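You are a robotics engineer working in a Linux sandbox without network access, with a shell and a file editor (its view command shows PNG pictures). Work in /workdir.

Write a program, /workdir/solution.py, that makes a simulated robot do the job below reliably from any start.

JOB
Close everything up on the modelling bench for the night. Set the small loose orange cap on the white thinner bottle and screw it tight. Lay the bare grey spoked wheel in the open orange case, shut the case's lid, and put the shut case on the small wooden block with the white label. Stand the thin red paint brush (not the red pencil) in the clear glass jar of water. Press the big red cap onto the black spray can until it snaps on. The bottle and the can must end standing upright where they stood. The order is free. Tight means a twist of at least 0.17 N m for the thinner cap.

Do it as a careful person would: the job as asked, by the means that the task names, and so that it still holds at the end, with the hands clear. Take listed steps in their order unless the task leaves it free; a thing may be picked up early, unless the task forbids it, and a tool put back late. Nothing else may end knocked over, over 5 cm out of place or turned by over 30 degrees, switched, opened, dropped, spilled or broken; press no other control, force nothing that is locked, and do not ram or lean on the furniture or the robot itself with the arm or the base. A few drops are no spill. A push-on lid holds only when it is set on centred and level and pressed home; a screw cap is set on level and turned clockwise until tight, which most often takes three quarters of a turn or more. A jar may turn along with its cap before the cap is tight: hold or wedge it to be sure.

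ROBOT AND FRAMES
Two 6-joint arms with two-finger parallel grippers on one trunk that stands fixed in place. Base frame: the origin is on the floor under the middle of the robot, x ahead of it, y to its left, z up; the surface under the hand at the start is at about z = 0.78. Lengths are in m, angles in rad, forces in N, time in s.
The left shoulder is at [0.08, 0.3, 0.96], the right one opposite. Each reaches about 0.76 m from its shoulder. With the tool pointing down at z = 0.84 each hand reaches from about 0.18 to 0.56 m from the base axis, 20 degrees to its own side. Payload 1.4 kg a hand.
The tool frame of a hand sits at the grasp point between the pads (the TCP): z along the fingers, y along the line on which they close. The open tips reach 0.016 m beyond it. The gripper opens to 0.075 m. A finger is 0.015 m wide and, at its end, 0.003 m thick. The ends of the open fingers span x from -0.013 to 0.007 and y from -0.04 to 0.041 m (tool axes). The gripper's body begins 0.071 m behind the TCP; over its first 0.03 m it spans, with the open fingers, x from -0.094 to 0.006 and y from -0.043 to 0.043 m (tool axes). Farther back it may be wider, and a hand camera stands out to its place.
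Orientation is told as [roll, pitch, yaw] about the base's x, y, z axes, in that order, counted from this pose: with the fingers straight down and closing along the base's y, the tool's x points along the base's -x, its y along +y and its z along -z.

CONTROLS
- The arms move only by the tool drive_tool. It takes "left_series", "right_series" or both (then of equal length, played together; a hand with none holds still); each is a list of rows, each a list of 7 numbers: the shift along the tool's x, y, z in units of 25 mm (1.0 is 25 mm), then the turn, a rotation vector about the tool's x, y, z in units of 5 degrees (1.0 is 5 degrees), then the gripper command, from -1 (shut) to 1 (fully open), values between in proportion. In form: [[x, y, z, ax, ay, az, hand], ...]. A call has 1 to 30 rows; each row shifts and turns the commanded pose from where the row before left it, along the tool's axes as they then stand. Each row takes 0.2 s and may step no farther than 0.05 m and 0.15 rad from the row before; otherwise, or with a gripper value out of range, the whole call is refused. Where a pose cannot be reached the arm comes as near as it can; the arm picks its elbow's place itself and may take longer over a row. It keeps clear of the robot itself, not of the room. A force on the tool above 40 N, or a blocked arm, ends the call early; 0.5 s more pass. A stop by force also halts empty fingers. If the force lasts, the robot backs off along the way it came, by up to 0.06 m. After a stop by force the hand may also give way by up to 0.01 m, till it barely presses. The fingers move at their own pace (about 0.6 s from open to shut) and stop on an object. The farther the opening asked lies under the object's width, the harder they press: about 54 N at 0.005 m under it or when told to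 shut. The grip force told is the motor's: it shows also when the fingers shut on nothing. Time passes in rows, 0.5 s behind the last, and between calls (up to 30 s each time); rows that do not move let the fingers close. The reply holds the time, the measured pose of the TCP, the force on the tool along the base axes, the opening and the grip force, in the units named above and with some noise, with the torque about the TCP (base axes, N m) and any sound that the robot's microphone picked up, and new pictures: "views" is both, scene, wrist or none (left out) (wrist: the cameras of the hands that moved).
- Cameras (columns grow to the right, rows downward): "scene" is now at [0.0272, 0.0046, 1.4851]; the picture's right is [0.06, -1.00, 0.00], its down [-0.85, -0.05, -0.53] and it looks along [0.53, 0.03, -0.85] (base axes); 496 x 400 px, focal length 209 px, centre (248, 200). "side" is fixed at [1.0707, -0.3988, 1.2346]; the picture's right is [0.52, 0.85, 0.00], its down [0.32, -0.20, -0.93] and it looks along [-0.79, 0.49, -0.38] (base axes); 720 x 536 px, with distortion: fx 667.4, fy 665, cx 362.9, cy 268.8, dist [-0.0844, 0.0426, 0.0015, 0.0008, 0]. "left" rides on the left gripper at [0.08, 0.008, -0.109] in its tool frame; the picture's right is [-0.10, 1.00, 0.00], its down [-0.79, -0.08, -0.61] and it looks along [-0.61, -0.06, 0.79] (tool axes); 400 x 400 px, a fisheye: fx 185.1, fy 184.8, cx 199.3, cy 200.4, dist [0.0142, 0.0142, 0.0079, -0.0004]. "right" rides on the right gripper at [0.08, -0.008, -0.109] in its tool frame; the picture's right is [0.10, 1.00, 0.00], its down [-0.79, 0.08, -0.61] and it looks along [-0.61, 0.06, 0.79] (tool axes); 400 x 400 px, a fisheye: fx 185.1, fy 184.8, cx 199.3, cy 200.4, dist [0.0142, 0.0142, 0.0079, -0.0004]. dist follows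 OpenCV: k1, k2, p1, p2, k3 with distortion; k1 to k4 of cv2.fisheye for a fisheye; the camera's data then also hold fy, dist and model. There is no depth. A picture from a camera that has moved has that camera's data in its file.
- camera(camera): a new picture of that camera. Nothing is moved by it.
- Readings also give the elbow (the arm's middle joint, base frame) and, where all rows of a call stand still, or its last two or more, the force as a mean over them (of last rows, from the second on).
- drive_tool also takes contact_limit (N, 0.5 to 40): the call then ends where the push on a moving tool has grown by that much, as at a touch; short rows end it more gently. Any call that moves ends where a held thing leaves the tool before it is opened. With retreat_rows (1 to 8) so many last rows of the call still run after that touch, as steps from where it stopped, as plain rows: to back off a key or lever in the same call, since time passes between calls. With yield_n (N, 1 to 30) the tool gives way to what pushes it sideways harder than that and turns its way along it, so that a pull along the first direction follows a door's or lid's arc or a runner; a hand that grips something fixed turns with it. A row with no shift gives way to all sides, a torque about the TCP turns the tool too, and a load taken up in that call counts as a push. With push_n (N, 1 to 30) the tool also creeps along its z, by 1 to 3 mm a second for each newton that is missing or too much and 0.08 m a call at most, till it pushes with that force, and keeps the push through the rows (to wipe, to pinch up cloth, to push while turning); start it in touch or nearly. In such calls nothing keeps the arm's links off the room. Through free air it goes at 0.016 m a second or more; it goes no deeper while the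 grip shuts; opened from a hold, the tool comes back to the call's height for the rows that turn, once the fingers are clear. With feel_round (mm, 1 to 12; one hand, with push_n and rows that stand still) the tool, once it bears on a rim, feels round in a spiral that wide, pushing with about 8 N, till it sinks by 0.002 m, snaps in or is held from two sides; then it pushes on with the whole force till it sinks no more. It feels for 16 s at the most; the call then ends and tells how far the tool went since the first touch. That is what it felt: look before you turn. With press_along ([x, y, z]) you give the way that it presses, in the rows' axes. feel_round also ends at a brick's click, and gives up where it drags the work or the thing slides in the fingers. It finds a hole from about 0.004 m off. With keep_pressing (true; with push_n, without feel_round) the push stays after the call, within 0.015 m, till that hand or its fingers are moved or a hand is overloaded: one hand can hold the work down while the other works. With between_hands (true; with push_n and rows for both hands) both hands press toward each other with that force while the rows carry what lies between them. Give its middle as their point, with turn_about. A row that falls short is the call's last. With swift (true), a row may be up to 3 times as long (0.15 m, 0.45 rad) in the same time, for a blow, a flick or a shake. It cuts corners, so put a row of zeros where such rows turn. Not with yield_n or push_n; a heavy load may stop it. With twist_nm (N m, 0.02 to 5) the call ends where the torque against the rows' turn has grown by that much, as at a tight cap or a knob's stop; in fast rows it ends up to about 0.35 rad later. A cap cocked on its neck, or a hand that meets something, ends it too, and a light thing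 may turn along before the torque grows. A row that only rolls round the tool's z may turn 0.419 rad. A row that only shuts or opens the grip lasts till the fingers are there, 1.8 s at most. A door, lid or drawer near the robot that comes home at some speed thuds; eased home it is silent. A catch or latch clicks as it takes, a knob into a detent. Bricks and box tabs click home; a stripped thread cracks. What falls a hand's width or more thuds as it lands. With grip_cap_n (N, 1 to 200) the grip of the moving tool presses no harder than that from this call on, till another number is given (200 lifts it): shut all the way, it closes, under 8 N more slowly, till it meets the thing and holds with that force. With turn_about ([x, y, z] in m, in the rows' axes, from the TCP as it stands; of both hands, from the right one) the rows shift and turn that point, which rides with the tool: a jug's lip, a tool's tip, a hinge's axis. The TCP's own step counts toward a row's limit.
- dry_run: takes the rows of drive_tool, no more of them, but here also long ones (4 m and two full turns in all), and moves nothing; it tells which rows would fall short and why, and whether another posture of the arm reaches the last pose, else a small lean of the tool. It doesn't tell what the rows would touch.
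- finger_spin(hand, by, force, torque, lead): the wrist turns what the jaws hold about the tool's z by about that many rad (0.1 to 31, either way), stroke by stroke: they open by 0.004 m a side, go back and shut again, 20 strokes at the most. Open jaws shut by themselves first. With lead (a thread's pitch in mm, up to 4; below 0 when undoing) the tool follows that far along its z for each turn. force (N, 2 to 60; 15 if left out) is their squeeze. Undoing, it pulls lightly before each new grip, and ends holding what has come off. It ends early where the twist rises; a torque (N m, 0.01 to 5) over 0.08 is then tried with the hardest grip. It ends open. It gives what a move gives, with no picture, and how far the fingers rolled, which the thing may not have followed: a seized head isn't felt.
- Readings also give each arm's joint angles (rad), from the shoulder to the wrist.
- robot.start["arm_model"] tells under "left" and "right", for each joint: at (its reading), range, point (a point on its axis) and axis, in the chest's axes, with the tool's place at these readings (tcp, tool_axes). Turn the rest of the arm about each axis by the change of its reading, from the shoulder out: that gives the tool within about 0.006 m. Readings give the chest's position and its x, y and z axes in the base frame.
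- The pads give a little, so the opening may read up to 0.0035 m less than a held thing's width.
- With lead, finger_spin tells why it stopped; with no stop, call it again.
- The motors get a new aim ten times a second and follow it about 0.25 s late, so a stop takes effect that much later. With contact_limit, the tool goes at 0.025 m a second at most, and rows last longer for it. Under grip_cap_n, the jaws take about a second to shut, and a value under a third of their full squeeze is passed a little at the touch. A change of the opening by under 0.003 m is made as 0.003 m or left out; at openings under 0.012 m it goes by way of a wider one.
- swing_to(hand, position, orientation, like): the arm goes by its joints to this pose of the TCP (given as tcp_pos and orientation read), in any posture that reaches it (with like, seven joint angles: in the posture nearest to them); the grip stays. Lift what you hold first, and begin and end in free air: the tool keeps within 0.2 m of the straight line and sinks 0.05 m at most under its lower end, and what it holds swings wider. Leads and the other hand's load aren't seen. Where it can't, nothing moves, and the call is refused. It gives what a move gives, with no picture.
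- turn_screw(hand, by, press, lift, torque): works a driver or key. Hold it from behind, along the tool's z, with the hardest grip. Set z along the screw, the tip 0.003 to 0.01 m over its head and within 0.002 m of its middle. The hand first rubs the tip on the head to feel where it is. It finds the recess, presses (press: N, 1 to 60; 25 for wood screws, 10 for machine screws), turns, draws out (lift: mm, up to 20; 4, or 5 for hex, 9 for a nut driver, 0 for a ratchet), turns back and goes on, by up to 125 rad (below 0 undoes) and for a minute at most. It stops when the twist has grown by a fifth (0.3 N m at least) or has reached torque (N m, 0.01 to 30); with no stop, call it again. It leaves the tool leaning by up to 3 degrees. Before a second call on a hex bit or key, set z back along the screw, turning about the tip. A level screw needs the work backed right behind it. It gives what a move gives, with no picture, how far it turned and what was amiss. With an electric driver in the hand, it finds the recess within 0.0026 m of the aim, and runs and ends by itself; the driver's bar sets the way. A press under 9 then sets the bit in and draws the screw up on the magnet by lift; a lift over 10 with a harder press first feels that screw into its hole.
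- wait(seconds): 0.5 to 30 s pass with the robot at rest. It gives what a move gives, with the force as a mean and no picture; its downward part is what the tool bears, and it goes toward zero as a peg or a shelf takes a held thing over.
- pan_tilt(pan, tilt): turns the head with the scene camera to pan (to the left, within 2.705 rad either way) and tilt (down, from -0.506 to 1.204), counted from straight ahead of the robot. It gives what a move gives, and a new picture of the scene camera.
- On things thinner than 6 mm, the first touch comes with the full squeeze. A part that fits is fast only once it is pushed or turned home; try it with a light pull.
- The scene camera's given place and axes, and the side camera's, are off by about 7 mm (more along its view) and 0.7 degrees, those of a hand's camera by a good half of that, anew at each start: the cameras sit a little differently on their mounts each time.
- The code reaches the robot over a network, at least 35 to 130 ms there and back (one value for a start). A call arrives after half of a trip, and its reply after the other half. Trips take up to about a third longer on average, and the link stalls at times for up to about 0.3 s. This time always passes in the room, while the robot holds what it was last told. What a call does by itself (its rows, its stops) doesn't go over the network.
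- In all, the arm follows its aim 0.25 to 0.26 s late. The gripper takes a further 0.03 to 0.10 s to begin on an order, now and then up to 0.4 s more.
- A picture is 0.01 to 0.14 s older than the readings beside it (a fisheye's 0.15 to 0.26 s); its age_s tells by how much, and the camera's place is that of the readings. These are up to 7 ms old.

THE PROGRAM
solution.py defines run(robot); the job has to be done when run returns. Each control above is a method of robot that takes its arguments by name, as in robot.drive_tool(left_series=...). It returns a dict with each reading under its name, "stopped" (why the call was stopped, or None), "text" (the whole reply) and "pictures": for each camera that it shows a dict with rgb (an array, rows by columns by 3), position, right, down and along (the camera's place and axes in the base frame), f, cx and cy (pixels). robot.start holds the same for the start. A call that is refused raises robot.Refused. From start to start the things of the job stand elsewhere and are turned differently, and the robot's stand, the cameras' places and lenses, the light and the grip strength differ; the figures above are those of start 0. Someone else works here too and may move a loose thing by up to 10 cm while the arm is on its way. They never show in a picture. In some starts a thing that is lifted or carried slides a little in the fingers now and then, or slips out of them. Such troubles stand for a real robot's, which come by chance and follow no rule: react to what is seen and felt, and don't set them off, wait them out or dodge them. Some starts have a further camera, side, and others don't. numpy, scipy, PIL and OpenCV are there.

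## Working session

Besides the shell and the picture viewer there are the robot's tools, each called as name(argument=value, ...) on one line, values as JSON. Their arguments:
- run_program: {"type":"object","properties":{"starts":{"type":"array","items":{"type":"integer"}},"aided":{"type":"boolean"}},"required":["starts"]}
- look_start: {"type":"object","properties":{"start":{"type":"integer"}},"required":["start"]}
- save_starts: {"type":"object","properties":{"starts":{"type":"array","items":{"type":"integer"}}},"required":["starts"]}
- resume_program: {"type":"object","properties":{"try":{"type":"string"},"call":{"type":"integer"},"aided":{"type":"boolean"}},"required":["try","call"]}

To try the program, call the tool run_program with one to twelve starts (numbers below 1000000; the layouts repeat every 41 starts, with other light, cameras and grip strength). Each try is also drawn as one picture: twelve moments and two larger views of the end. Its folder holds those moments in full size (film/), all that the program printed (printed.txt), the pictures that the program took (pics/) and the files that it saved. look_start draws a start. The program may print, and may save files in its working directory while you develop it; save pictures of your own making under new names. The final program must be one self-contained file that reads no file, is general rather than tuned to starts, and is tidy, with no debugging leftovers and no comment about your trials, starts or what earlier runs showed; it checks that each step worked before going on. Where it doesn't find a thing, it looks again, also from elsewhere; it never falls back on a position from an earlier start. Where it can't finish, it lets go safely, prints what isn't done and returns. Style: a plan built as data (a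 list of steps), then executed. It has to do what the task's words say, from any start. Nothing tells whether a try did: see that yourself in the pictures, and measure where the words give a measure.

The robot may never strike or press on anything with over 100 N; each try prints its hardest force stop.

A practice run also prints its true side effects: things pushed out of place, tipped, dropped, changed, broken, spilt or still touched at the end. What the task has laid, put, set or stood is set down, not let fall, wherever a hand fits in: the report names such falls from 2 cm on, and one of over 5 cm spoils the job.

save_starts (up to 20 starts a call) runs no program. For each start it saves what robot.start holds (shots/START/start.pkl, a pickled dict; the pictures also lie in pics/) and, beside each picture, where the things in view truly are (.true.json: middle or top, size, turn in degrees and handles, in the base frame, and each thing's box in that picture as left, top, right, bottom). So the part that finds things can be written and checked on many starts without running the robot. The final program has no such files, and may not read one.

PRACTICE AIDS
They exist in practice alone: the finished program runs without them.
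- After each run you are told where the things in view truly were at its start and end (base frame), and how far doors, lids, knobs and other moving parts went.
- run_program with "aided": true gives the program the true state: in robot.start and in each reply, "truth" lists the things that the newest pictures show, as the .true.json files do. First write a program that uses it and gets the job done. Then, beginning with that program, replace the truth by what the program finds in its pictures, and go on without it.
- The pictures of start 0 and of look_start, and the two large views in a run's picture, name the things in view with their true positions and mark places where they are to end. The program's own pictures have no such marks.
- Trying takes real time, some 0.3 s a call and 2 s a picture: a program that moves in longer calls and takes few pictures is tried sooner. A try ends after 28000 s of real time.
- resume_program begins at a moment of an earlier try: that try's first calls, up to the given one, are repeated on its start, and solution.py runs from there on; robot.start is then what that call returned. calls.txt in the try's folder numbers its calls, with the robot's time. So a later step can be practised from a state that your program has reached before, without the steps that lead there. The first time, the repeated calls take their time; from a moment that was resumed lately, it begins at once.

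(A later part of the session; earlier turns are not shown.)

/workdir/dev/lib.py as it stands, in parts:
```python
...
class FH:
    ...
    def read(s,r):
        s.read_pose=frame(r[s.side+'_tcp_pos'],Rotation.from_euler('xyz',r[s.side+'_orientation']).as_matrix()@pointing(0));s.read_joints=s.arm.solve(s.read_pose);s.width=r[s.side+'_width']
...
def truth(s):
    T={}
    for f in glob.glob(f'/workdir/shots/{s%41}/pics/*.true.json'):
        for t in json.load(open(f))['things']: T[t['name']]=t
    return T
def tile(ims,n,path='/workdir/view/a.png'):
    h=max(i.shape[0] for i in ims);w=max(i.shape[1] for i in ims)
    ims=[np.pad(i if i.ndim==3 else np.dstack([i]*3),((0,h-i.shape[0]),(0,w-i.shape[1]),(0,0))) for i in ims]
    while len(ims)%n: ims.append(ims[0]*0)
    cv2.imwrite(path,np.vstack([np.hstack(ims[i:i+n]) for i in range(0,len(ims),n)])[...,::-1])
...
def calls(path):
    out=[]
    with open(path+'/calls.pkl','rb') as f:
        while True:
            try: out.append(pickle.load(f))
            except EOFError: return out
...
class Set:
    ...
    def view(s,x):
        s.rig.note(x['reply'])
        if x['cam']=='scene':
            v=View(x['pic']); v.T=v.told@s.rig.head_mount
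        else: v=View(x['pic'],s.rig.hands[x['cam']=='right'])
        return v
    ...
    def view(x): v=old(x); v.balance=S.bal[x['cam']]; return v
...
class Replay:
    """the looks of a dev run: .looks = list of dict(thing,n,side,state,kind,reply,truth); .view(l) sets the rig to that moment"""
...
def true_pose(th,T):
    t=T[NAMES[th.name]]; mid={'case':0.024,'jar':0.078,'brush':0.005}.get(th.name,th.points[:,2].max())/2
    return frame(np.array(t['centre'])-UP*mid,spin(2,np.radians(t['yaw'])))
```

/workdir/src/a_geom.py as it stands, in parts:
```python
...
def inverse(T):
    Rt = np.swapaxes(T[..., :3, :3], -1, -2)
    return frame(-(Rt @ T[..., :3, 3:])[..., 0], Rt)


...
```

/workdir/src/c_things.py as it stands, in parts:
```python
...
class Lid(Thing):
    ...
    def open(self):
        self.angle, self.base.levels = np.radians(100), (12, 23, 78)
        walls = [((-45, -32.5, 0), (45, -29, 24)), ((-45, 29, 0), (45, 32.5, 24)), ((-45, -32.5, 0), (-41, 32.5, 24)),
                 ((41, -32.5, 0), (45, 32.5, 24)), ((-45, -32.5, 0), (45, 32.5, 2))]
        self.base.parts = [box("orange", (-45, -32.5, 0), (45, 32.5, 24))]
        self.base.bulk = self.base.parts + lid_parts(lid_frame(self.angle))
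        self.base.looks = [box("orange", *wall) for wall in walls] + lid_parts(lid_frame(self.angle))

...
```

```bash
cd /workdir && cat dev/lib.py; cat dev/sum.py; cat dev/build.sh; ls dev
```

```text
import os;os.environ['OPENBLAS_NUM_THREADS']='1'
import sys,pickle,glob,time,json
src=''.join(open(f).read() for f in sorted(glob.glob('/workdir/src/[a-e]_*.py')))
exec(compile(src,'SRC','exec'))
def log(*a,**k): pass
np.set_printoptions(precision=2,suppress=True,linewidth=200)
class FH:
    def __init__(s,start,side):
        s.side=side;s.arm=Arm(start,side);s.zero=np.zeros(6);s.mount=np.eye(4);s.base=np.zeros(3);s.read(start);s.rest=s.read_joints
    def read(s,r):
        s.read_pose=frame(r[s.side+'_tcp_pos'],Rotation.from_euler('xyz',r[s.side+'_orientation']).as_matrix()@pointing(0));s.read_joints=s.arm.solve(s.read_pose);s.width=r[s.side+'_width']
def start(s): return pickle.load(open(f'/workdir/shots/{s%41}/start.pkl','rb'))
def truth(s):
    T={}
    for f in glob.glob(f'/workdir/shots/{s%41}/pics/*.true.json'):
        for t in json.load(open(f))['things']: T[t['name']]=t
    return T
def tile(ims,n,path='/workdir/view/a.png'):
    h=max(i.shape[0] for i in ims);w=max(i.shape[1] for i in ims)
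    ims=[np.pad(i if i.ndim==3 else np.dstack([i]*3),((0,h-i.shape[0]),(0,w-i.shape[1]),(0,0))) for i in ims]
    while len(ims)%n: ims.append(ims[0]*0)
    cv2.imwrite(path,np.vstack([np.hstack(ims[i:i+n]) for i in range(0,len(ims),n)])[...,::-1])
def ortho(v,z,x0,x1,y0,y1,res):
    X,Y=np.meshgrid(np.arange(x1,x0,-res),np.arange(y1,y0,-res),indexing='ij')
    uv=v.project(np.stack([X,Y,np.full_like(X,z)],-1))
    return v.sample(v.rgb,uv),v.sees(uv)
def ring(c,r,z,n=60):
    a=np.linspace(0,2*np.pi,n);return np.c_[c[0]+r*np.cos(a),c[1]+r*np.sin(a),np.full(n,z)]
NAMES = {'bottle': 'thinner bottle', 'orange cap': 'thinner cap', 'can': 'spray can', 'red cap': 'lid', 'wheel': 'grey spoked wheel', 'case': 'orange parts case', 'block': 'wooden display base', 'jar': 'rinsing jar', 'brush': 'red paint brush'}
def tpose(t): return frame([t['centre'][0], t['centre'][1], t['foot_top_z'][0]], spin(2, np.radians(t['yaw'])))
def fake_rig(s):
    class R: pass
    R.start=start(s); rig=Rig(R); T=truth(s)
    for n in NAMES: rig.things[n].T=tpose(T[NAMES[n]]) if NAMES[n] in T else None
    if rig.things['orange cap'].T is None: rig.things['orange cap'].T=frame([0.46,-0.22,BENCH] if s==18 else [0.5,-0.27,BENCH])
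    for h in rig.hands: h.read_joints=h.aim=h.parking
    return rig
def calls(path):
    out=[]
    with open(path+'/calls.pkl','rb') as f:
        while True:
            try: out.append(pickle.load(f))
            except EOFError: return out
def make_set(run):
    """views of a logged aided run with the truth at their time: (survey views, looks)"""
    import re
    s=int(re.search(r'start(\d+)',run).group(1)); C=calls('/workdir/runs/'+run); c=pickle.load(open(f'/workdir/dev/x/cal{s}.pkl','rb'))
    class R: start=C[0][2]
    rig=Rig(R); rig.head_mount=c['head']
    for h in rig.hands: h.zero,h.base,h.mount=c[h.side]
    T={}; out=[]
    for i,(name,k,r,tag) in enumerate(C):
        for t in r.get('truth') or []: T[t['name']]=t
        if 'left_tcp_pos' in r and 'left_force' in r: rig.note(r)
        if i==0 or name=='camera': continue
        for cam,p in r.get('pictures',{}).items():
            if cam=='side': continue
            out.append(dict(i=i,tag=tag,cam=cam,pic=p,truth=dict(T),reply={a:b for a,b in r.items() if a not in ('pictures','truth','text')}))
    st={a:b for a,b in C[0][2].items() if a not in ('pictures',)}
    pickle.dump(dict(start=st,cal=c,shots=out),open(f'/workdir/dev/x/set_{run}.pkl','wb'))
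class Set:
    def __init__(s,run):
        d=pickle.load(open(f'/workdir/dev/x/set_{run}.pkl','rb')); s.shots=d['shots']; c=d['cal']; s.run=run
        class R: start=d['start']
        s.rig=rig=Rig(R); rig.head_mount=c['head']
        for h in rig.hands: h.zero,h.base,h.mount=c[h.side]
        s.survey=[x for x in s.shots if x['tag']=='survey']; s.truth=s.survey[-1]['truth']
    def view(s,x):
        s.rig.note(x['reply'])
        if x['cam']=='scene':
            v=View(x['pic']); v.T=v.told@s.rig.head_mount
        else: v=View(x['pic'],s.rig.hands[x['cam']=='right'])
        return v
SETS=sorted(f[len('/workdir/dev/x/set_'):-4] for f in glob.glob('/workdir/dev/x/set_*.pkl'))
def set_truth(rig,T,held=None):
    """put the rig's things where the truth has them (level things only; others None)"""
    for n in NAMES:
        t=T.get(NAMES[n]); th=rig.things[n]
        if n=='case':
            shut=T['parts case lid']['now']<5
            if shut == bool(rig.things['lid'].angle): rig.things['lid'].shut() if shut else rig.things['lid'].open()
        if t is None: th.T=None; continue
        mid={'case':0.024,'jar':0.078,'brush':0.005}.get(n,th.points[:,2].max())/2
        th.T=frame(np.array(t['centre'])-UP*mid,spin(2,np.radians(t['yaw']))) if t.get('tilt',0)<6 else None
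    if not rig.things['lid'].angle: rig.things['wheel'].T=None
def balance_set(S):
    V=[(x['cam'],S.view(x)) for x in S.survey]
    S.bal={c:white_balance([v for k,v in V if k==c]) for c in ('left','right','scene')}
    for c,v in V: v.balance=S.bal[c]
    old=S.view
    def view(x): v=old(x); v.balance=S.bal[x['cam']]; return v
    S.view=view; return [v for c,v in V]
def others_of(rig,th): return [(t.looks,t.T) for t in rig.things.values() if t is not th and t.T is not None]
def draw(v,parts,T,others=(),col=(0,255,0),half=70,scale=3,im=None,c=None):
    c=v.project(apply(T,np.vstack([p.points for p in parts]).mean(0)[None]))[0].round().astype(int).clip(0,v.rgb.shape[0]) if c is None else c
    if im is None: im=cv2.resize(np.pad(v.rgb,((half,half),(half,half),(0,0)))[c[1]:c[1]+2*half,c[0]:c[0]+2*half],None,fx=scale,fy=scale,interpolation=cv2.INTER_CUBIC)
    for m in edge_marks(parts,T,v,others,3):
        for u in (v.project(m[0])-c+half+.5)*scale-.5: cv2.circle(im,tuple(u.round().astype(int)),0,col,-1)
    return im,c
class Replay:
    """the looks of a dev run: .looks = list of dict(thing,n,side,state,kind,reply,truth); .view(l) sets the rig to that moment"""
    def __init__(s,run):
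        s.run=run; C=calls('/workdir/runs/'+run); c=pickle.load(open(f'/workdir/runs/{run}/cal.pkl','rb'))
        class R: start=C[0][2]
        s.rig=rig=Rig(R); rig.head_mount=c['head']; rig.head_balance=c['head_balance']
        for h in rig.hands: h.zero,h.base,h.mount,h.balance=c[h.side]
        T={}; s.looks=[]; s.pics=[]; n=-1
        for name,k,r,tag in C:
            if name=='follow': s.looks.append(dict(k,state=r,kind=tag,reply=last,truth=dict(T))); continue
            n+=1
            for t in r.get('truth') or []: T[t['name']]=t
            last=r
            if n: s.pics+=[dict(n=n,side=cam,reply=r,truth=dict(T),tag=tag) for cam in r.get('pictures',{}) if cam!='side']
    def view(s,l):
        rig=s.rig
        for h in rig.hands: h.load=None
        rig.note(l['reply']); st=l.get('state')
        if st:
            rig.things['lid'].open() if st['lid'] else rig.things['lid'].shut()
            for n,(T,b) in st['things'].items():
                if n!='lid': rig.things[n].T=T; rig.things[n].base=rig.things[b] if b else None
            for h,x in zip(rig.hands,st['hands']):
                if x: h.load,h.hold,h.first_hold=rig.things[x[0]],x[1],x[2]
        if l['side']=='scene':
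            v=View(l['reply']['pictures']['scene']); v.T=v.told@rig.head_mount; v.balance=rig.head_balance; return v
        return View(l['reply']['pictures'][l['side']],rig.hands[l['side']=='right'])
def true_pose(th,T):
    t=T[NAMES[th.name]]; mid={'case':0.024,'jar':0.078,'brush':0.005}.get(th.name,th.points[:,2].max())/2
    return frame(np.array(t['centre'])-UP*mid,spin(2,np.radians(t['yaw'])))
exec(open('/workdir/dev/lib.py').read())
import re
PL={t.name:t.plain for t in job_things().values() if t.looks}
for d in sorted(glob.glob('/workdir/runs/%s_start*'%sys.argv[1])):
    txt=open(d+'/log.txt').read(); C=calls(d); T={}; T0={}; ev=[]; prev={}
    for name,k,r,tag in C:
        if name=='follow': continue
        for t in r.get('truth') or []:
            T[t['name']]=t; T0.setdefault(t['name'],t)
            if t['name'] in NAMES.values() and 't' in r:
                p=np.array(t['centre']); w=min(np.linalg.norm(np.array(r[h+'_tcp_pos'])-p) for h in HANDS)
                if t['name'] in prev and not (t['name'][:9]=='thinner b' and .038<r['left_width']<.047) and np.linalg.norm(p-prev[t['name']])>0.02 and abs(p[2]-T0[t['name']]['centre'][2])<0.002 and abs(prev[t['name']][2]-p[2])<0.002: ev.append('%s moved %.0f @t%.0f'%(t['name'][:12],np.linalg.norm(p-prev[t['name']])*1e3,r['t']))
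                prev[t['name']]=p
    g=lambda n: np.array(T[NAMES[n]]['centre']); mv=lambda n: np.linalg.norm(g(n)-T0[NAMES[n]]['centre'])*1e3
    tw=[round(float(np.mean(eval(','.join(m.split())))),2) for m in re.findall(r'twist \[([^\]]*)\]',txt)]
    low={}
    for held,n,s,L in re.findall(r'= (held|) (\D+?) (?:e\[|at \[).*?sup ([\d.]+)/(\d+)',txt):
        if int(L)>=40: low[held[:1]+n]=min(low.get(held[:1]+n,9),float(s)/PL[n])
    F=max((np.linalg.norm(r[h+'_force']),i) for i,(nm,k,r,tg) in enumerate([c for c in C if c[0]!='follow']) if 'left_force' in r for h in HANDS)
    print(d.split('/')[-1],'cap z%.0f red z%.0f bottle %.0f can %.0f blk %.0f jar %.0f'%(g('orange cap')[2]*1e3,g('red cap')[2]*1e3,mv('bottle'),mv('can'),mv('block'),mv('jar')),'tw',tw[-4:],len(tw),'gap',[round(float(x),1) for x in re.findall(r'lid gap (\S+)',txt)],'lid',re.findall(r'open lid (\S+)/',txt)[-1:],'brush',re.findall(r'standing brush (\S+)',txt),'Fmax %.0f#%d'%F,{k:round(v,2) for k,v in low.items() if v<0.7},'stock',*[n+w for n,w in re.findall(r'\|(\w+)[^|(]*\(([\d.]+)\)',re.search('STOCK.*',txt)[0]) if float(w)<0.95],*ev,*re.findall(r'TROUBLE.*|CRASH|STOP (?!.*torque|.*snap).{0,60}',txt)[:4],sep=' ')
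#!/bin/bash
# build.sh dev: with the logging harness; build.sh: the final program, without its log lines
cd /workdir
if [ -n "$1" ]; then cat src/[a-z]_*.py dev/harness.py > solution.py; else cat src/[a-z]_*.py | grep -v '^ *log(' > solution.py; fi
python3 -c "import ast;ast.parse(open('/workdir/solution.py').read())"
ba.py
ba1.py
build.sh
exp10.py
exp11.py
exp12.py
exp13.py
exp2.py
exp3.py
exp4.py
exp5.py
exp6.py
exp7.py
exp8.py
exp9.py
fit1.py
gt.py
harness.py
kin.py
lib.py
show.sh
sub.py
sum.py
t1.py
t10.py
t11.py
t12.py
t13.py
t14.py
t15.py
t16.py
t17.py
t18.py
t19.py
t2.py
t20.py
t21.py
t22.py
t23.py
t24.py
t25.py
t26.py
t27.py
t28.py
t29.py
t3.py
t30.py
t31.py
t32.py
t33.py
t34.py
t35.py
t36.py
t37.py
t38.py
t39.py
t4.py
t40.py
t41.py
t42.py
t43.py
t44.py
t45.py
t46.py
t47.py
t48.py
t49.py
t5.py
t50.py
t6.py
t7.py
t8.py
t9.py
x
```

```bash
cd /workdir && cat dev/harness.py; for s in 43 58; do echo; grep -n "plan case" -A0 runs/02[56]_start$s/log.txt; done; grep -h "plan case" runs/02[456]_*/log.txt; tail -5 runs/026_start43/printed.txt
```

```text
# ================================================================ DEV HARNESS
import pickle, time, os, re, sys
np.set_printoptions(precision=2, suppress=True, linewidth=200)
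LOGF = None; ROBOT = None
def log(*a, **k):
    print(*a, file=LOGF, flush=True, **k)
class Proxy:
    def __init__(s, robot):
        global LOGF, ROBOT
        LOGF = open('log.txt', 'w'); ROBOT = s
        s.r = robot; s.start = robot.start; s.Refused = robot.Refused; s.n = s.stocks = 0; s.truth = {}; s.last = robot.start
        s.note(robot.start); s.pk = open('calls.pkl', 'wb'); s.tag = ''
        pickle.dump(('start', {}, robot.start, ''), s.pk)
    def note(s, r):
        for t in r.get('truth', []) or []: s.truth[t['name']] = t
    def __getattr__(s, name):
        f = getattr(s.r, name)
        def call(**k):
            s.n += 1
            r = f(**k); s.note(r)
            hs = [h for h in HANDS if h + '_series' in k or k.get('hand') == h]
            txt = ' '.join('%s n%d p%s F%s w%.1f g%.0f' % (h[0], len(k.get(h + '_series', [])), np.round(np.array(r[h + '_tcp_pos']) * 1e3).astype(int), np.round(r.get(h + '_mean force', r[h + '_force'])).astype(int), r[h + '_width'] * 1e3, r[h + '_finger_force']) for h in hs)
            extra = ' '.join(str(b)[:90] for a, b in r.items() if 'reach' in a or a == 'heard')
            log('  #%d t%.0f %s' % (s.n, r.get('t', 0), name if name != 'drive_tool' else ''), txt, 'STOP ' + re.sub(r'stopped in | hand|the commanded pose is now the measured one', '', str(r['stopped'])) if r.get('stopped') else '', extra, 'pic' * bool(r.get('pictures')))
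            pickle.dump((name, k, r, s.tag), s.pk); s.pk.flush()
            if s.n > 560: raise RuntimeError('too many calls')
            return r
        return call
NAMES = {'bottle': 'thinner bottle', 'orange cap': 'thinner cap', 'can': 'spray can', 'red cap': 'lid', 'wheel': 'grey spoked wheel', 'case': 'orange parts case', 'block': 'wooden display base', 'jar': 'rinsing jar', 'brush': 'red paint brush'}
def err(t):
    d = ROBOT.truth.get(NAMES[t.name])
    if t.T is None: return '%s NONE' % t.name
    if d is None: return '%s at %s' % (t.name, (t.place * 1e3).round().astype(int))
    mid = {'case': 0.024, 'jar': 0.078, 'brush': 0.005}.get(t.name, t.points[:, 2].max()) / 2
    e = (t.place + mid * t.T[:3, 2] - d['centre']) * 1e3
    yaw = '' if t.round else ' yaw%.0f' % np.degrees(wrap(np.arctan2(t.T[1, 0], t.T[0, 0]) - np.radians(d['yaw'])))
    return '%s e%s%s tilt%.0f/%s' % (t.name, e.round().astype(int), yaw, np.degrees(np.arccos(min(t.T[2, 2], 1))), d.get('tilt'))
FITS = []
_fit = Fit.__init__
def fit_init(self, *a, **k):
    _fit(self, *a, **k); FITS.append(self)
Fit.__init__ = fit_init
def state(rig):
    return dict(things={n: (t.T, t.base.name if t.base else None) for n, t in rig.things.items()}, lid=rig.things['lid'].angle,
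                hands=[(h.load.name, h.hold, h.first_hold) if h.load else None for h in rig.hands])
def logged(name):
    f = getattr(Rig, name)
    def g(rig, a, view):
        t = a.load if name == 'follow_load' else a
        FITS.clear(); before = t.T; st = state(rig)
        pickle.dump(('follow', dict(thing=t.name, n=ROBOT.n, side=view.hand.side), st, name), ROBOT.pk)
        try:
            return f(rig, a, view)
        finally:
            log('      =', 'held' * (name != 'follow'), err(t), 'sup', *['%.2f/%d' % (x.support, x.length) for x in FITS[:1] + sorted(FITS[1:], key=lambda x: -x.support)[:1]], 'moved %.0f' % (gap(before, t.T)[0] * 1e3) if gap(before, t.T)[0] > 0.006 else '')
    setattr(Rig, name, g)
logged('follow'); logged('follow_load')
_stock, _survey, _run = Rig.take_stock, Rig.survey, run
def take_stock(rig, views):
    pickle.dump(('follow', dict(thing='STOCK', n=ROBOT.n, side='scene', count=len(views)), state(rig), 'stock'), ROBOT.pk)
    t0 = time.process_time(); _stock(rig, views)
    log('STOCK %d views %.0fs' % (len(views), time.process_time() - t0), *[re.sub(r' tilt0/0| +', ' ', err(t)) + 'ON' * bool(t.base) + '(%.2f)' % WORTH.get(t.name, 0) for t in rig.things.values() if t.looks], 'lid open' * bool(rig.things['lid'].angle), sep='|')
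    ROBOT.stocks += 1
    if ROBOT.stocks > 4: raise RuntimeError('too many troubles')
_locate = Rig.locate; WORTH = {}
def locate(rig, thing, last, views):
    fit = _locate(rig, thing, last, views); WORTH[thing.name] = fit.worth / thing.plain; return fit
Rig.locate = locate
def survey(rig):
    ROBOT.tag = 'survey'; v = _survey(rig); ROBOT.tag = ''
    pickle.dump(dict({h.side: (h.zero, h.base, h.mount, h.balance) for h in rig.hands}, head=rig.head_mount, head_balance=rig.head_balance), open('cal.pkl', 'wb'))
    return v
Rig.take_stock, Rig.survey = take_stock, survey
def run(robot):
    try:
        _run(Proxy(robot))
    except Exception:
        import traceback; log('CRASH', traceback.format_exc()[-900:]); print('crash')
    log('END cpu %.0f' % time.process_time())

runs/025_start43/log.txt:188:plan case 0.68 left q [-52.  41.  90.  28. -23. -45.] [-29.  53.  67.  31.  -3.  -3.]
--
runs/026_start43/log.txt:124:plan case 0.68 left q [-52.  42.  90.  28. -23. -45.] [-29.  52.  68.  30.  -3.  -4.]
--
runs/026_start43/log.txt:193:plan case 0.91 left q [-46.  36. 101.  14.  -8. -12.] [-29.  39.  91.  20.  -3.  -4.]

138:plan case 0.75 right q [ 43.  17. 133.  -0.  -4.  -2.] [39. 49. 73. 33. 19. 40.]
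--
205:plan case 1.05 left q [-52.  37.  96.  33. -16. -39.] [-35.  57.  56.  51. -14. -29.]
plan case 0.56 left q [-44.  31. 107.  25.   7.  14.] [-36.  55.  61.  47.  -7. -25.]
plan case 2.56 left q [-41.  54.  64.  59.  -1. -38.] [-45.  12. 133.  32.  -1.  66.]
plan case 2.56 left q [-41.  54.  64.  59.  -1. -38.] [-45.  12. 133.  32.  -1.  66.]
plan case 0.67 left q [-51.  28. 114.  12. -17. -30.] [-30.  51.  70.  29.   8.  16.]
plan case 2.20 left q [-37.   9. 136.  33.  19.  83.] [-43.  32. 101.  30. -13. -42.]
plan case 0.43 right q [37. 40. 90. 48.  0. 64.] [ 17.  56.  58.  65.   0. 101.]
plan case 0.61 left q [-48.  35.  99.  25.  -3. -14.] [-36.  55.  61.  50. -14. -47.]
plan case 0.46 left q [-61.  43.  85.  51.  -1.  11.] [-38.  56.  58.  64.  -1.  65.]
plan case 0.46 right q [ 45.  16. 132.  -2.   9.  15.] [26. 50. 71. 27. 16. 27.]
plan case 0.26 left q [-62.  50.  73.  52.   2.  81.] [-37.  37.  91.  46.   2.  63.]
plan case 0.68 left q [-52.  41.  90.  28. -23. -45.] [-29.  53.  67.  31.  -3.  -3.]
plan case 0.71 right q [ 43.  19. 127.  10.  20.  37.] [33. 51. 71. 29. 12. 20.]
plan case 0.23 left q [-46.  27. 113.  22.   0.   1.] [-34.  49.  71.  42.  -3. -10.]
plan case 2.23 left q [-41.  54.  64.  59.  -1. -38.] [-59.  29. 108.  40.  -1.  52.]
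plan case 2.23 left q [-41.  54.  64.  59.  -1. -38.] [-59.  29. 108.  40.  -1.  52.]
plan case 1.20 right q [ 63.  37.  95.  46.   1. -98.] [ 23.  59.  53.  67.   1. 113.]
plan case 0.36 left q [-51.  21. 125.   2.  -3.  -5.] [-32.  49.  74.  25.  -6. -10.]
plan case 0.85 right q [ 35.  30. 110.  41.  31.  87.] [27. 51. 69. 34. 15. 24.]
plan case 0.42 right q [ 58.  29. 108.  20.  -3. -15.] [ 35.  56.  59.  44.  -6. -24.]
plan case 1.09 right q [ 61.  54.  66.  63.  -1. -73.] [ 17.  64.  43.  76.  -1. 109.]
plan case 1.64 left q [-64.  39.  98.  19. -39. -61.] [-31.  59.  58.  31.  40.  50.]
plan case 0.62 right q [42. 42. 88. 50. -1. 34.] [ 51.  22. 121.  37.  -1. -77.]
plan case 0.62 right q [42. 42. 88. 50. -1. 34.] [ 51.  22. 121.  37.  -1. -77.]
plan case 0.43 right q [ 41.  15. 131.  14.  -1.   3.] [39. 45. 79. 35.  1.  8.]
plan case 0.68 left q [-52.  42.  90.  28. -23. -45.] [-29.  52.  68.  30.  -3.  -4.]
plan case 0.91 left q [-46.  36. 101.  14.  -8. -12.] [-29.  39.  91.  20.  -3.  -4.]
plan case 0.74 right q [ 45.  21. 126.  10.  21.  39.] [33. 51. 71. 30. 13. 20.]
plan case 0.23 left q [-46.  27. 113.  21.   0.   1.] [-34.  49.  72.  42.  -4. -10.]
plan case 1.58 right q [ 35.  30. 108.  43.  -2.  25.] [13. 51. 69. 62. -2. 98.]
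plan case 0.36 left q [-51.  21. 125.   1.  -3.  -5.] [-32.  48.  75.  24.  -6. -10.]
plan case 0.85 right q [ 35.  30. 110.  41.  31.  88.] [27. 51. 69. 34. 15. 24.]
plan case 0.43 right q [ 57.  24. 120.   3.  -6. -15.] [ 34.  46.  78.  24. -11. -24.]
plan case 1.09 right q [ 62.  56.  64.  64.  -1. -71.] [ 17.  64.  43.  76.  -1. 109.]
plan case 0.96 right q [ 54.  27. 123.  -3.  30.  41.] [37. 51. 78. 14. 23. 29.]
plan case 0.96 right q [ 54.  28. 122.  -2.  31.  42.] [37. 51. 77. 14. 23. 29.]
plan case 0.97 right q [ 54.  28. 122.  -2.  31.  42.] [37. 51. 77. 15. 24. 30.]
plan case 1.00 left q [-42.  43.  88.  34.  29.  59.] [-36.  54.  65.  39. -17. -40.]
plan case 0.38 right q [46. 36. 98. 44. -0. 33.] [ 35.  58.  55.  65.  -0. -46.]
plan case 0.75 right q [ 43.  17. 133.  -0.  -4.  -2.] [39. 49. 73. 33. 19. 40.]
plan case 1.05 left q [-52.  37.  96.  33. -16. -39.] [-35.  57.  56.  51. -14. -29.]
Trouble in the step to put the case on the block: stopped in row 7 (left hand): the held thing left the tool; the commanded pose is now the measured one
```

View /workdir/runs/026_start58/film.png

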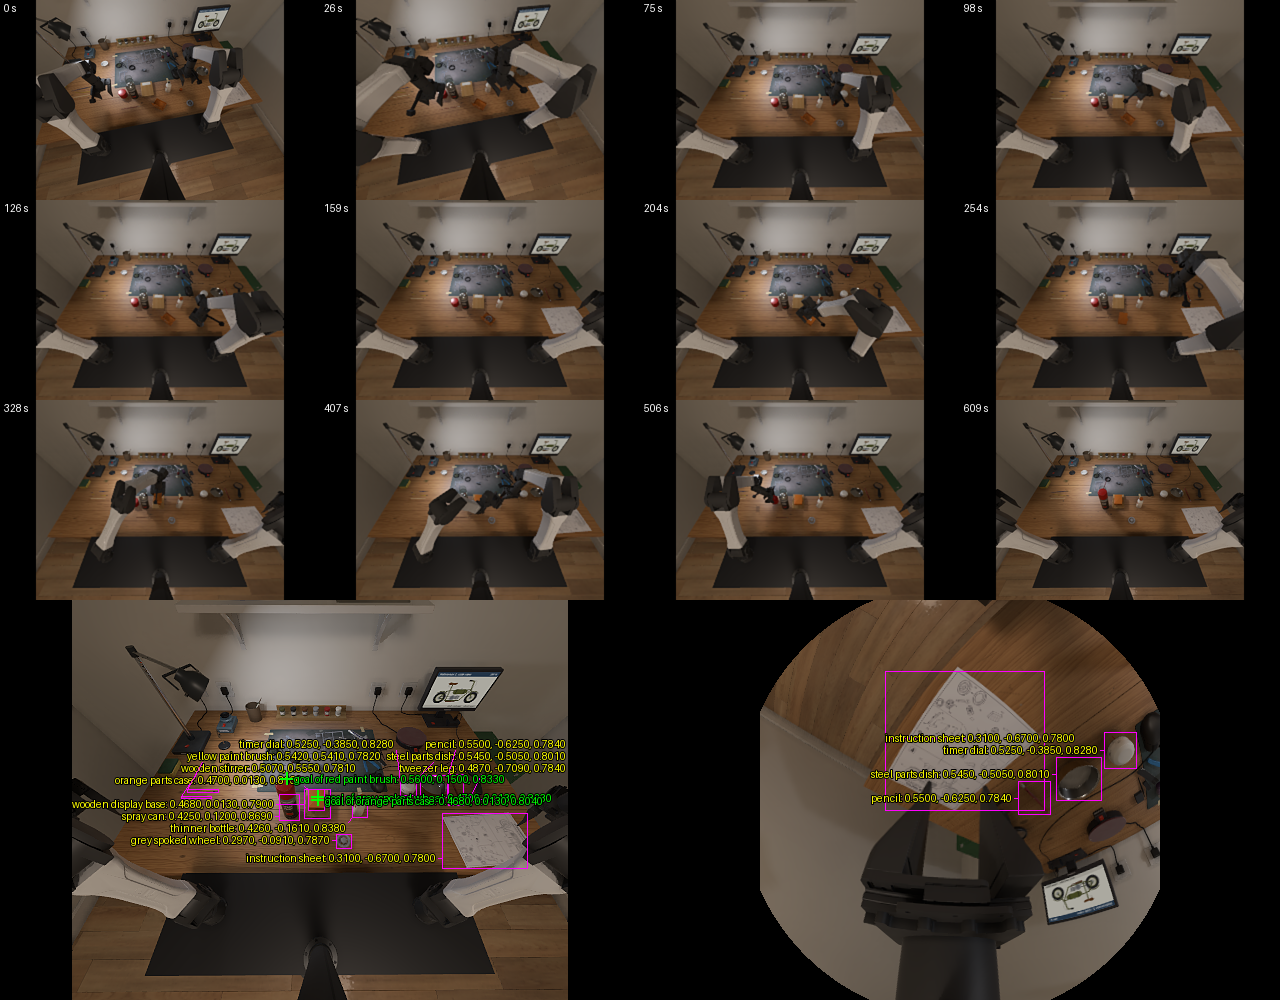

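```bash
cd /workdir && grep -n "=====\|TROUBLE\|STOP\|plan \|held.*moved" runs/025_start43/log.txt | cut -c1-200; echo; sed -n 188,225p runs/025_start43/log.txt | cut -c1-170; echo; grep -h "held.*moved" runs/02[456]*/log.txt | cut -c1-150 | head -30
```

```text
15:===== set the orange cap on the bottle
16:plan orange cap 0.88 right q [ 14.  29. 114.  12. -17. -33.] [26. 26. 92. 32. -2. -3.]
71:===== lay the wheel in the case
72:plan wheel 2.18 right q [ 24.   9. 144.  -3.   2.   3.] [ 34.  27. 116.  18. -24. -50.]
73:plan wheel 2.18 right q [ 24.   9. 144.  -3.   2.   3.] [ 34.  27. 116.  18. -24. -50.]
95:  #67 t134  r n2 p[ 343 -174  796] F[0 0 4] w74.8 g0 STOP row 2 (right): the force on the tool passed its limit at 40 N (the readings are from after the stop);   
96:TROUBLE stopped in row 2 (right hand): the force on the tool passed its limit at 40 N (the readings are from after the stop); the commanded pose is now the measured one
131:===== lay the wheel in the case
132:plan wheel 2.30 right q [ 19.  14. 135.  12. -16. -38.] [ 36.  28. 113.  23. -19. -49.]
133:plan wheel 2.30 right q [ 19.  14. 135.  12. -16. -38.] [ 36.  28. 113.  23. -19. -49.]
156:      = held wheel e[-4  8 -4] tilt2/6 sup 0.85/120 0.91/123 moved 7
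172:===== shut the case
173:lid plan 0.35010488691951247 left [-38.  47.  84.  48.  14. -95.] heading 59.99999999999999
187:===== put the case on the block
188:plan case 0.68 left q [-52.  41.  90.  28. -23. -45.] [-29.  53.  67.  31.  -3.  -3.]
227:===== screw the orange cap tight
228:screw plan 2.46 320.0 [-0.12 -0.02  0.01] lean -17.0
289:  #217 t419  r n11 p[ 360 -109  922] F[-4 -2  0] w24.9 g60 STOP row 6 (right): the torque grew by the amount asked;   
315:===== press the red cap onto the can
316:plan red cap 0.10 left q [  4.  27. 114.   7.  13.  20.] [-15. -23. 130.  39.  -4.  -4.]
365:===== stand the brush in the jar
366:plan brush 1.32 left q [-29.  38. 101.  48. -14.  64.] [-10.  35.  88.   1.  -1.  -0.]
367:plan brush 1.32 left q [-29.  38. 101.  48. -14.  64.] [-10.  35.  88.   1.  -1.  -0.]

plan case 0.68 left q [-52.  41.  90.  28. -23. -45.] [-29.  53.  67.  31.  -3.  -3.]
  #136 t283  l n24 p[376 -48 854] F[1 0 3] w74.6 g0   
  #137 t284  l n2 p[376 -49 854] F[0 0 2] w74.6 g0   pic
      =  case e[-3 -6  1] yaw0 tilt0/0 sup 0.77/435 
  #138 t285  l n3 p[377 -46 836] F[0 0 2] w74.6 g0   
  #139 t286  l n2 p[378 -47 835] F[0 0 0] w74.6 g0   
  #140 t287  l n2 p[378 -47 835] F[-1  0  1] w74.6 g0   pic
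      =  case e[-2 -6  1] yaw0 tilt0/0 sup 0.78/455 
  #141 t288  l n5 p[382 -48 806] F[-3  3  2] w74.6 g0   
  #142 t289  l n2 p[380 -49 806] F[0 3 2] w74.6 g0   
  #143 t290  l n2 p[381 -50 805] F[-1  2  3] w74.6 g1   
  #144 t291  l n2 p[380 -46 803] F[-1  2  2] w74.6 g0   
  #145 t292  l n2 p[380 -46 803] F[-1  1  2] w74.6 g0   pic
      =  case e[-2 -6  0] yaw-0 tilt0/0 sup 0.77/382 
  #146 t293  l n2 p[379 -48 800] F[ 3 -5 -2] w74.6 g0   
  #147 t294  l n2 p[376 -46 800] F[ 2 -3 -2] w74.6 g0   
  #148 t295  l n2 p[376 -46 800] F[ 3 -3 -2] w74.6 g0   pic
      =  case e[-3 -8  1] yaw-0 tilt0/0 sup 0.75/381 
  #149 t296  l n2 p[370 -47 801] F[ 5 -7 -2] w74.6 g0   
  #150 t298  l n2 p[370 -47 801] F[ 3 -4 -1] w74.6 g0   pic
      =  case e[-3 -7  1] yaw0 tilt0/0 sup 0.75/374 
  #151 t299  l n3 p[366 -48 801] F[ 3 -4 -1] w74.6 g0   
  #152 t300  l n2 p[366 -48 801] F[ 3 -4 -1] w74.6 g0   
  #153 t301  l n3 p[366 -47 801] F[ 3 -3  0] w64.7 g60   
  #154 t302  l n4 p[364 -45 810] F[-1  0 -4] w64.7 g60   
  #155 t303  l n2 p[365 -45 810] F[ 0  1 -3] w64.7 g59   pic
      = held case e[-3 -6  1] yaw2 tilt1/1 sup 0.76/382 0.76/382 
  #156 t305  l n3 p[363 -44 839] F[ 1 -1 -4] w64.7 g60   
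  #157 t308  l n15 p[549  39 848] F[ 6 -3  1] w64.7 g60   
  #158 t309  l n2 p[549  38 847] F[ 1 -1  2] w64.7 g60   pic
      = held case e[-2 -5 -1] yaw0 tilt1/1 sup 0.80/382 0.81/382 
      =  block e[-1 -5 -3] yaw1 tilt0/1 sup 0.57/472 
  #159 t312  l n10 p[555  33 817] F[ 2 -2  2] w64.7 g60   
  #160 t313  l n3 p[554  33 817] F[-3  3  1] w74.6 g0   
  #161 t315  l n7 p[555  32 864] F[-6  3 -3] w74.6 g0   
  #162 t316  l n2 p[556  32 865] F[-1  1 -2] w74.6 g0   pic
      =  case e[-2 -6  0] yaw-0 tilt0/1 sup 0.75/465 
      =  block e[ 3 -8 -3] yaw0 tilt0/1 sup 0.65/500 

      = held wheel e[-1  8 -2] tilt4/1 sup 0.71/118 0.79/112 moved 6
      = held wheel e[-1  3  2] tilt4/4 sup 0.93/57 0.93/58 moved 6
      = held orange cap e[ 0 12  8] tilt28/25 sup 0.76/44 0.87/42 moved 12
      = held orange cap e[ 3  0 -3] tilt18/22 sup 0.74/45 0.88/46 moved 16
      = held red cap e[-4  4  3] tilt5/3 sup 0.88/228 0.90/223 moved 7
      = held wheel e[-4  8 -4] tilt2/6 sup 0.85/120 0.91/123 moved 7
      = held case e[-1  5  4] yaw0 tilt5/0 sup 0.40/368 0.69/379 moved 7
      = held red cap e[-4  5  0] tilt7/5 sup 0.88/261 0.89/260 moved 8
      = held brush e[ 166 -779   13] yaw-86 tilt18/0 sup 0.41/156 0.54/161 moved 27
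      = held brush e[ 134 -783   28] yaw-86 tilt7/0 sup 0.77/248 0.40/213 moved 20
      = held brush e[ 134 -782   21] yaw-87 tilt13/0 sup 0.43/178 0.56/197 moved 29
      = held brush e[ 142 -786   18] yaw-84 tilt1/0 sup 0.45/184 0.51/183 moved 8
      = held brush e[ 112 -784   24] yaw-83 tilt4/0 sup 0.55/283 0.45/238 moved 12
      = held case e[-1  5  1] yaw1 tilt0/1 sup 0.70/379 0.70/379 moved 6
      = held red cap e[ 1 -1 -2] tilt3/4 sup 0.97/197 0.97/193 moved 6
      = held case e[0 4 1] yaw-3 tilt3/6 sup 0.80/113 0.77/114 moved 8
```

```bash
cd /workdir && cat > dev/t51.py <<'E'
exec(open('/workdir/dev/lib.py').read())
import collections
D=collections.defaultdict(list)
for s in range(40):
    for n,t in truth(s).items():
        if 'centre' in t and 'foot_top_z' in t: D[n].append([*t['centre'][:2],t['foot_top_z'][1]-0.78])
for n,v in D.items():
    v=np.array(v)
    if (np.hypot(v[:,0],np.abs(v[:,1])-0.0)<0.68).any(): print('%-28s n%2d x %.2f..%.2f y %.2f..%.2f h %.3f'%(n,len(v),v[:,0].min(),v[:,0].max(),v[:,1].min(),v[:,1].max(),v[:,2].max()))
E
python3 dev/t51.py
```

```text
thinner bottle               n40 x 0.33..0.54 y -0.28..-0.04 h 0.116
grey spoked wheel            n40 x 0.24..0.43 y -0.34..-0.03 h 0.015
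orange parts case            n40 x 0.24..0.56 y -0.17..0.11 h 0.024
wooden display base          n40 x 0.41..0.61 y -0.12..0.07 h 0.021
red paint brush              n40 x 0.25..0.50 y 0.12..0.43 h 0.005
rinsing jar                  n40 x 0.54..0.73 y 0.04..0.25 h 0.081
spray can                    n40 x 0.33..0.57 y 0.04..0.25 h 0.179
thinner cap                  n39 x 0.41..0.56 y -0.27..-0.17 h 0.014
lid                          n40 x 0.45..0.60 y 0.21..0.31 h 0.051
kitchen timer                n39 x 0.53..0.68 y -0.39..-0.28 h 0.034
black computer mouse         n35 x 0.58..0.73 y -0.27..-0.17 h 0.039
```

```bash
cd /workdir && cat > dev/t52.py <<'E'
exec(open('/workdir/dev/lib.py').read())
ims=[]
for run,n in (('026_start43',107),('025_start43',155),('026_start58',114)):
    R=Replay(run)
    p=[p for p in R.pics if p['n']==n][0]
    v=R.view(p); ims.append(cv2.resize(v.rgb[100:400,50:350],None,fx=1.6,fy=1.6,interpolation=cv2.INTER_CUBIC))
    h=R.rig.hands[p['side']=='right']
    C=[c for c in calls('runs/'+run) if c[0]!='follow']
    print(run, {k:v for k,v in C[n+2][2].items() if k in('text',)})
    rows=np.array(C[n+2][1][p['side']+'_series']); print(rows[:8])
    for k in range(n-3,n+4):
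        print(k,[(t['name'],t['centre'],t.get('tilt'),t.get('yaw')) for t in C[k][2].get('truth') or [] if 'orange parts' in t['name']])
    T=true_pose(R.rig.things['case'],p['truth']); G=inverse(T)@h.pose; print((G[:3,3]*1e3).round(1),G[:3,:3])
tile(ims,3)
E
python3 dev/t52.py
```

```text
026_start43 {'text': "t: 211.4\nleft_tcp_pos: [0.4397, -0.0347, 0.9738]\nleft_orientation: [-0.084, -0.665, -0.224]\nleft_force: [0.4, -0.4, 0.5]\nleft_torque: [0.01, -0.01, -0.01]\nleft_width: 0.0\nleft_finger_force: 35.1\nleft_joint angles: [0.768, 0.492, 0.0, 1.323, 0.698, 1.819, 0.435]\nleft_elbow: [0.164, 0.199, 1.193]\nright_tcp_pos: [0.2526, -0.5774, 1.0193]\nright_orientation: [0.0, -0.197, -0.998]\nright_force: [-0.1, 0.5, 0.0]\nright_torque: [-0.02, -0.01, -0.02]\nright_width: 0.0629\nright_finger_force: 0.1\nright_joint angles: [-0.963, 0.253, 0.0, 1.367, 1.325, 1.578, 0.033]\nright_elbow: [0.109, -0.3711, 1.2161]\nleft joints allow a turn about the tool's z of: [2.443, -1.571]\nchest position: [0.0002, -0.0, 0.9599]\nchest axes: [[1.0, 0.0, 0.0], [0.0, 1.0, 0.0], [0.0, 0.0, 1.0]]\nhead pan, tilt: [-0.002, 1.0]\nstopped in row 7 (left hand): the held thing left the tool; the commanded pose is now the measured one"}
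[[-0.66 -0.11 -0.85  0.28 -0.37 -0.17 -1.  ]
 [-0.72 -0.14 -0.89  0.32 -0.43 -0.19 -1.  ]
 [-0.71 -0.12 -0.9   0.32 -0.43 -0.19 -1.  ]
 [-0.7  -0.11 -0.91  0.32 -0.43 -0.19 -1.  ]
 [-0.76  0.61  0.76 -0.08  0.21  0.37 -1.  ]
 [-0.89  0.59  0.43  0.08  0.    0.3  -1.  ]
 [-0.86  0.7   0.41  0.08 -0.03  0.3  -1.  ]
 [-0.8   0.82  0.39  0.08 -0.07  0.31 -1.  ]]
104 [('orange parts case', [0.342, -0.041, 0.792], 0, -15.0)]
105 [('orange parts case', [0.341, -0.04, 0.792], 0, -15.0)]
106 [('orange parts case', [0.338, -0.038, 0.804], 1, -15.0)]
107 [('orange parts case', [0.338, -0.038, 0.804], 0, -15.0)]
108 [('orange parts case', [0.337, -0.037, 0.837], 1, -15.0)]
109 [('orange parts case', [0.426, -0.047, 0.795], 180, 147.0)]
110 [('orange parts case', [0.426, -0.047, 0.795], 180, 147.0)]
[23.1 -7.7 19.9] [[-0.87 -0.04  0.49]
 [-0.03  1.    0.03]
 [-0.49  0.01 -0.87]]
025_start43 {'text': "t: 308.3\nleft_tcp_pos: [0.5492, 0.0388, 0.8475]\nleft_orientation: [0.019, -0.501, -0.403]\nleft_force: [5.6, -3.3, 1.2]\nleft_torque: [0.1, 0.06, 0.03]\nleft_width: 0.0647\nleft_finger_force: 59.8\nleft_joint angles: [0.504, 0.918, 0.0, 1.056, 0.67, 1.639, 0.089]\nleft_elbow: [0.2609, 0.189, 1.1202]\nright_tcp_pos: [0.2487, -0.5797, 1.0169]\nright_orientation: [0.002, -0.195, -1.005]\nright_force: [-1.2, 1.1, 0.4]\nright_torque: [0.04, -0.05, 0.02]\nright_width: 0.0627\nright_finger_force: 0.0\nright_joint angles: [-0.979, 0.251, 0.0, 1.377, 1.316, 1.574, 0.026]\nright_elbow: [0.1079, -0.371, 1.2159]\nleft joints allow a turn about the tool's z of: [2.094, -1.92]\nchest position: [0.0002, -0.0, 0.9599]\nchest axes: [[1.0, 0.0, 0.0], [0.0, 1.0, 0.0], [0.0, 0.0, 1.0]]\nhead pan, tilt: [-0.002, 1.0]\nstops so far: 1, the hardest at 40 N"}
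[[-0.63 -0.14 -0.73  0.3  -0.39 -0.18 -1.  ]
 [-0.73 -0.15 -0.89  0.33 -0.42 -0.2  -1.  ]
 [-0.72 -0.14 -0.9   0.33 -0.42 -0.2  -1.  ]
 [-0.72 -0.13 -0.91  0.33 -0.42 -0.2  -1.  ]
 [-0.78  0.57  0.74 -0.04  0.23  0.42 -1.  ]
 [-0.92  0.55  0.4   0.1   0.    0.33 -1.  ]
 [-0.88  0.67  0.38  0.11 -0.04  0.34 -1.  ]
 [-0.83  0.79  0.36  0.1  -0.07  0.35 -1.  ]]
152 [('orange parts case', [0.343, -0.04, 0.792], 0, -14.0)]
153 [('orange parts case', [0.342, -0.038, 0.792], 0, -13.0)]
154 [('orange parts case', [0.341, -0.037, 0.801], 1, -14.0)]
155 [('orange parts case', [0.341, -0.037, 0.801], 1, -14.0)]
156 [('orange parts case', [0.339, -0.036, 0.83], 2, -14.0)]
157 [('orange parts case', [0.527, 0.051, 0.841], 1, -26.0)]
158 [('orange parts case', [0.528, 0.051, 0.841], 1, -26.0)]
[22.9 -6.8 18. ] [[-0.87 -0.06  0.49]
 [-0.05  1.    0.04]
 [-0.49  0.01 -0.87]]
026_start58 {'text': "t: 217.8\nleft_tcp_pos: [0.2493, 0.5835, 1.0206]\nleft_orientation: [0.007, -0.208, 0.998]\nleft_force: [0.3, 0.0, -0.3]\nleft_torque: [0.0, -0.01, 0.04]\nleft_width: 0.0749\nleft_finger_force: 0.0\nleft_joint angles: [-0.979, 0.257, 0.0, 1.356, 1.321, 1.583, 0.019]\nleft_elbow: [0.1089, 0.3721, 1.2149]\nright_tcp_pos: [0.4095, -0.0245, 0.9284]\nright_orientation: [0.127, -0.639, 0.265]\nright_force: [1.1, 0.7, 0.8]\nright_torque: [0.0, 0.05, 0.06]\nright_width: 0.0\nright_finger_force: 38.4\nright_joint angles: [0.681, 0.274, 0.0, 1.81, 0.419, 1.695, 0.333]\nright_elbow: [0.1309, -0.2419, 1.214]\nright joints allow a turn about the tool's z of: [1.745, -2.443]\nchest position: [-0.0, 0.0002, 0.96]\nchest axes: [[1.0, 0.0, 0.0], [0.0, 1.0, 0.0], [0.0, 0.0, 1.0]]\nhead pan, tilt: [0.002, 1.0]\nstopped in row 5 (right hand): the held thing left the tool; the commanded pose is now the measured one"}
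[[-0.87 -0.09 -0.65 -0.14 -0.73  0.41 -1.  ]
 [-0.94  0.05 -0.71 -0.13 -0.77  0.31 -1.  ]
 [-0.99 -0.45  0.55  0.83  0.21  0.99 -1.  ]
 [-1.15 -0.29  0.39  0.69 -0.03  0.99 -1.  ]
 [-1.1  -0.23  0.43  0.69 -0.07  0.99 -1.  ]
 [-1.04 -0.19  0.47  0.68 -0.11  0.98 -1.  ]
 [-0.97 -0.15  0.5   0.67 -0.15  0.97 -1.  ]
 [-0.9  -0.12  0.53  0.66 -0.19  0.97 -1.  ]]
111 [('orange parts case', [0.299, -0.076, 0.792], 0, 41.0)]
112 [('orange parts case', [0.296, -0.076, 0.792], 0, 42.0)]
113 [('orange parts case', [0.295, -0.077, 0.804], 0, 42.0)]
114 [('orange parts case', [0.295, -0.077, 0.804], 0, 42.0)]
115 [('orange parts case', [0.293, -0.079, 0.835], 1, 42.0)]
116 [('orange parts case', [0.309, -0.023, 0.795], 180, 172.0)]
117 [('orange parts case', [0.309, -0.023, 0.795], 180, 172.0)]
[26.9  2.6 18.4] [[-0.87  0.01  0.5 ]
 [ 0.01  1.   -0.  ]
 [-0.5   0.   -0.87]]
```

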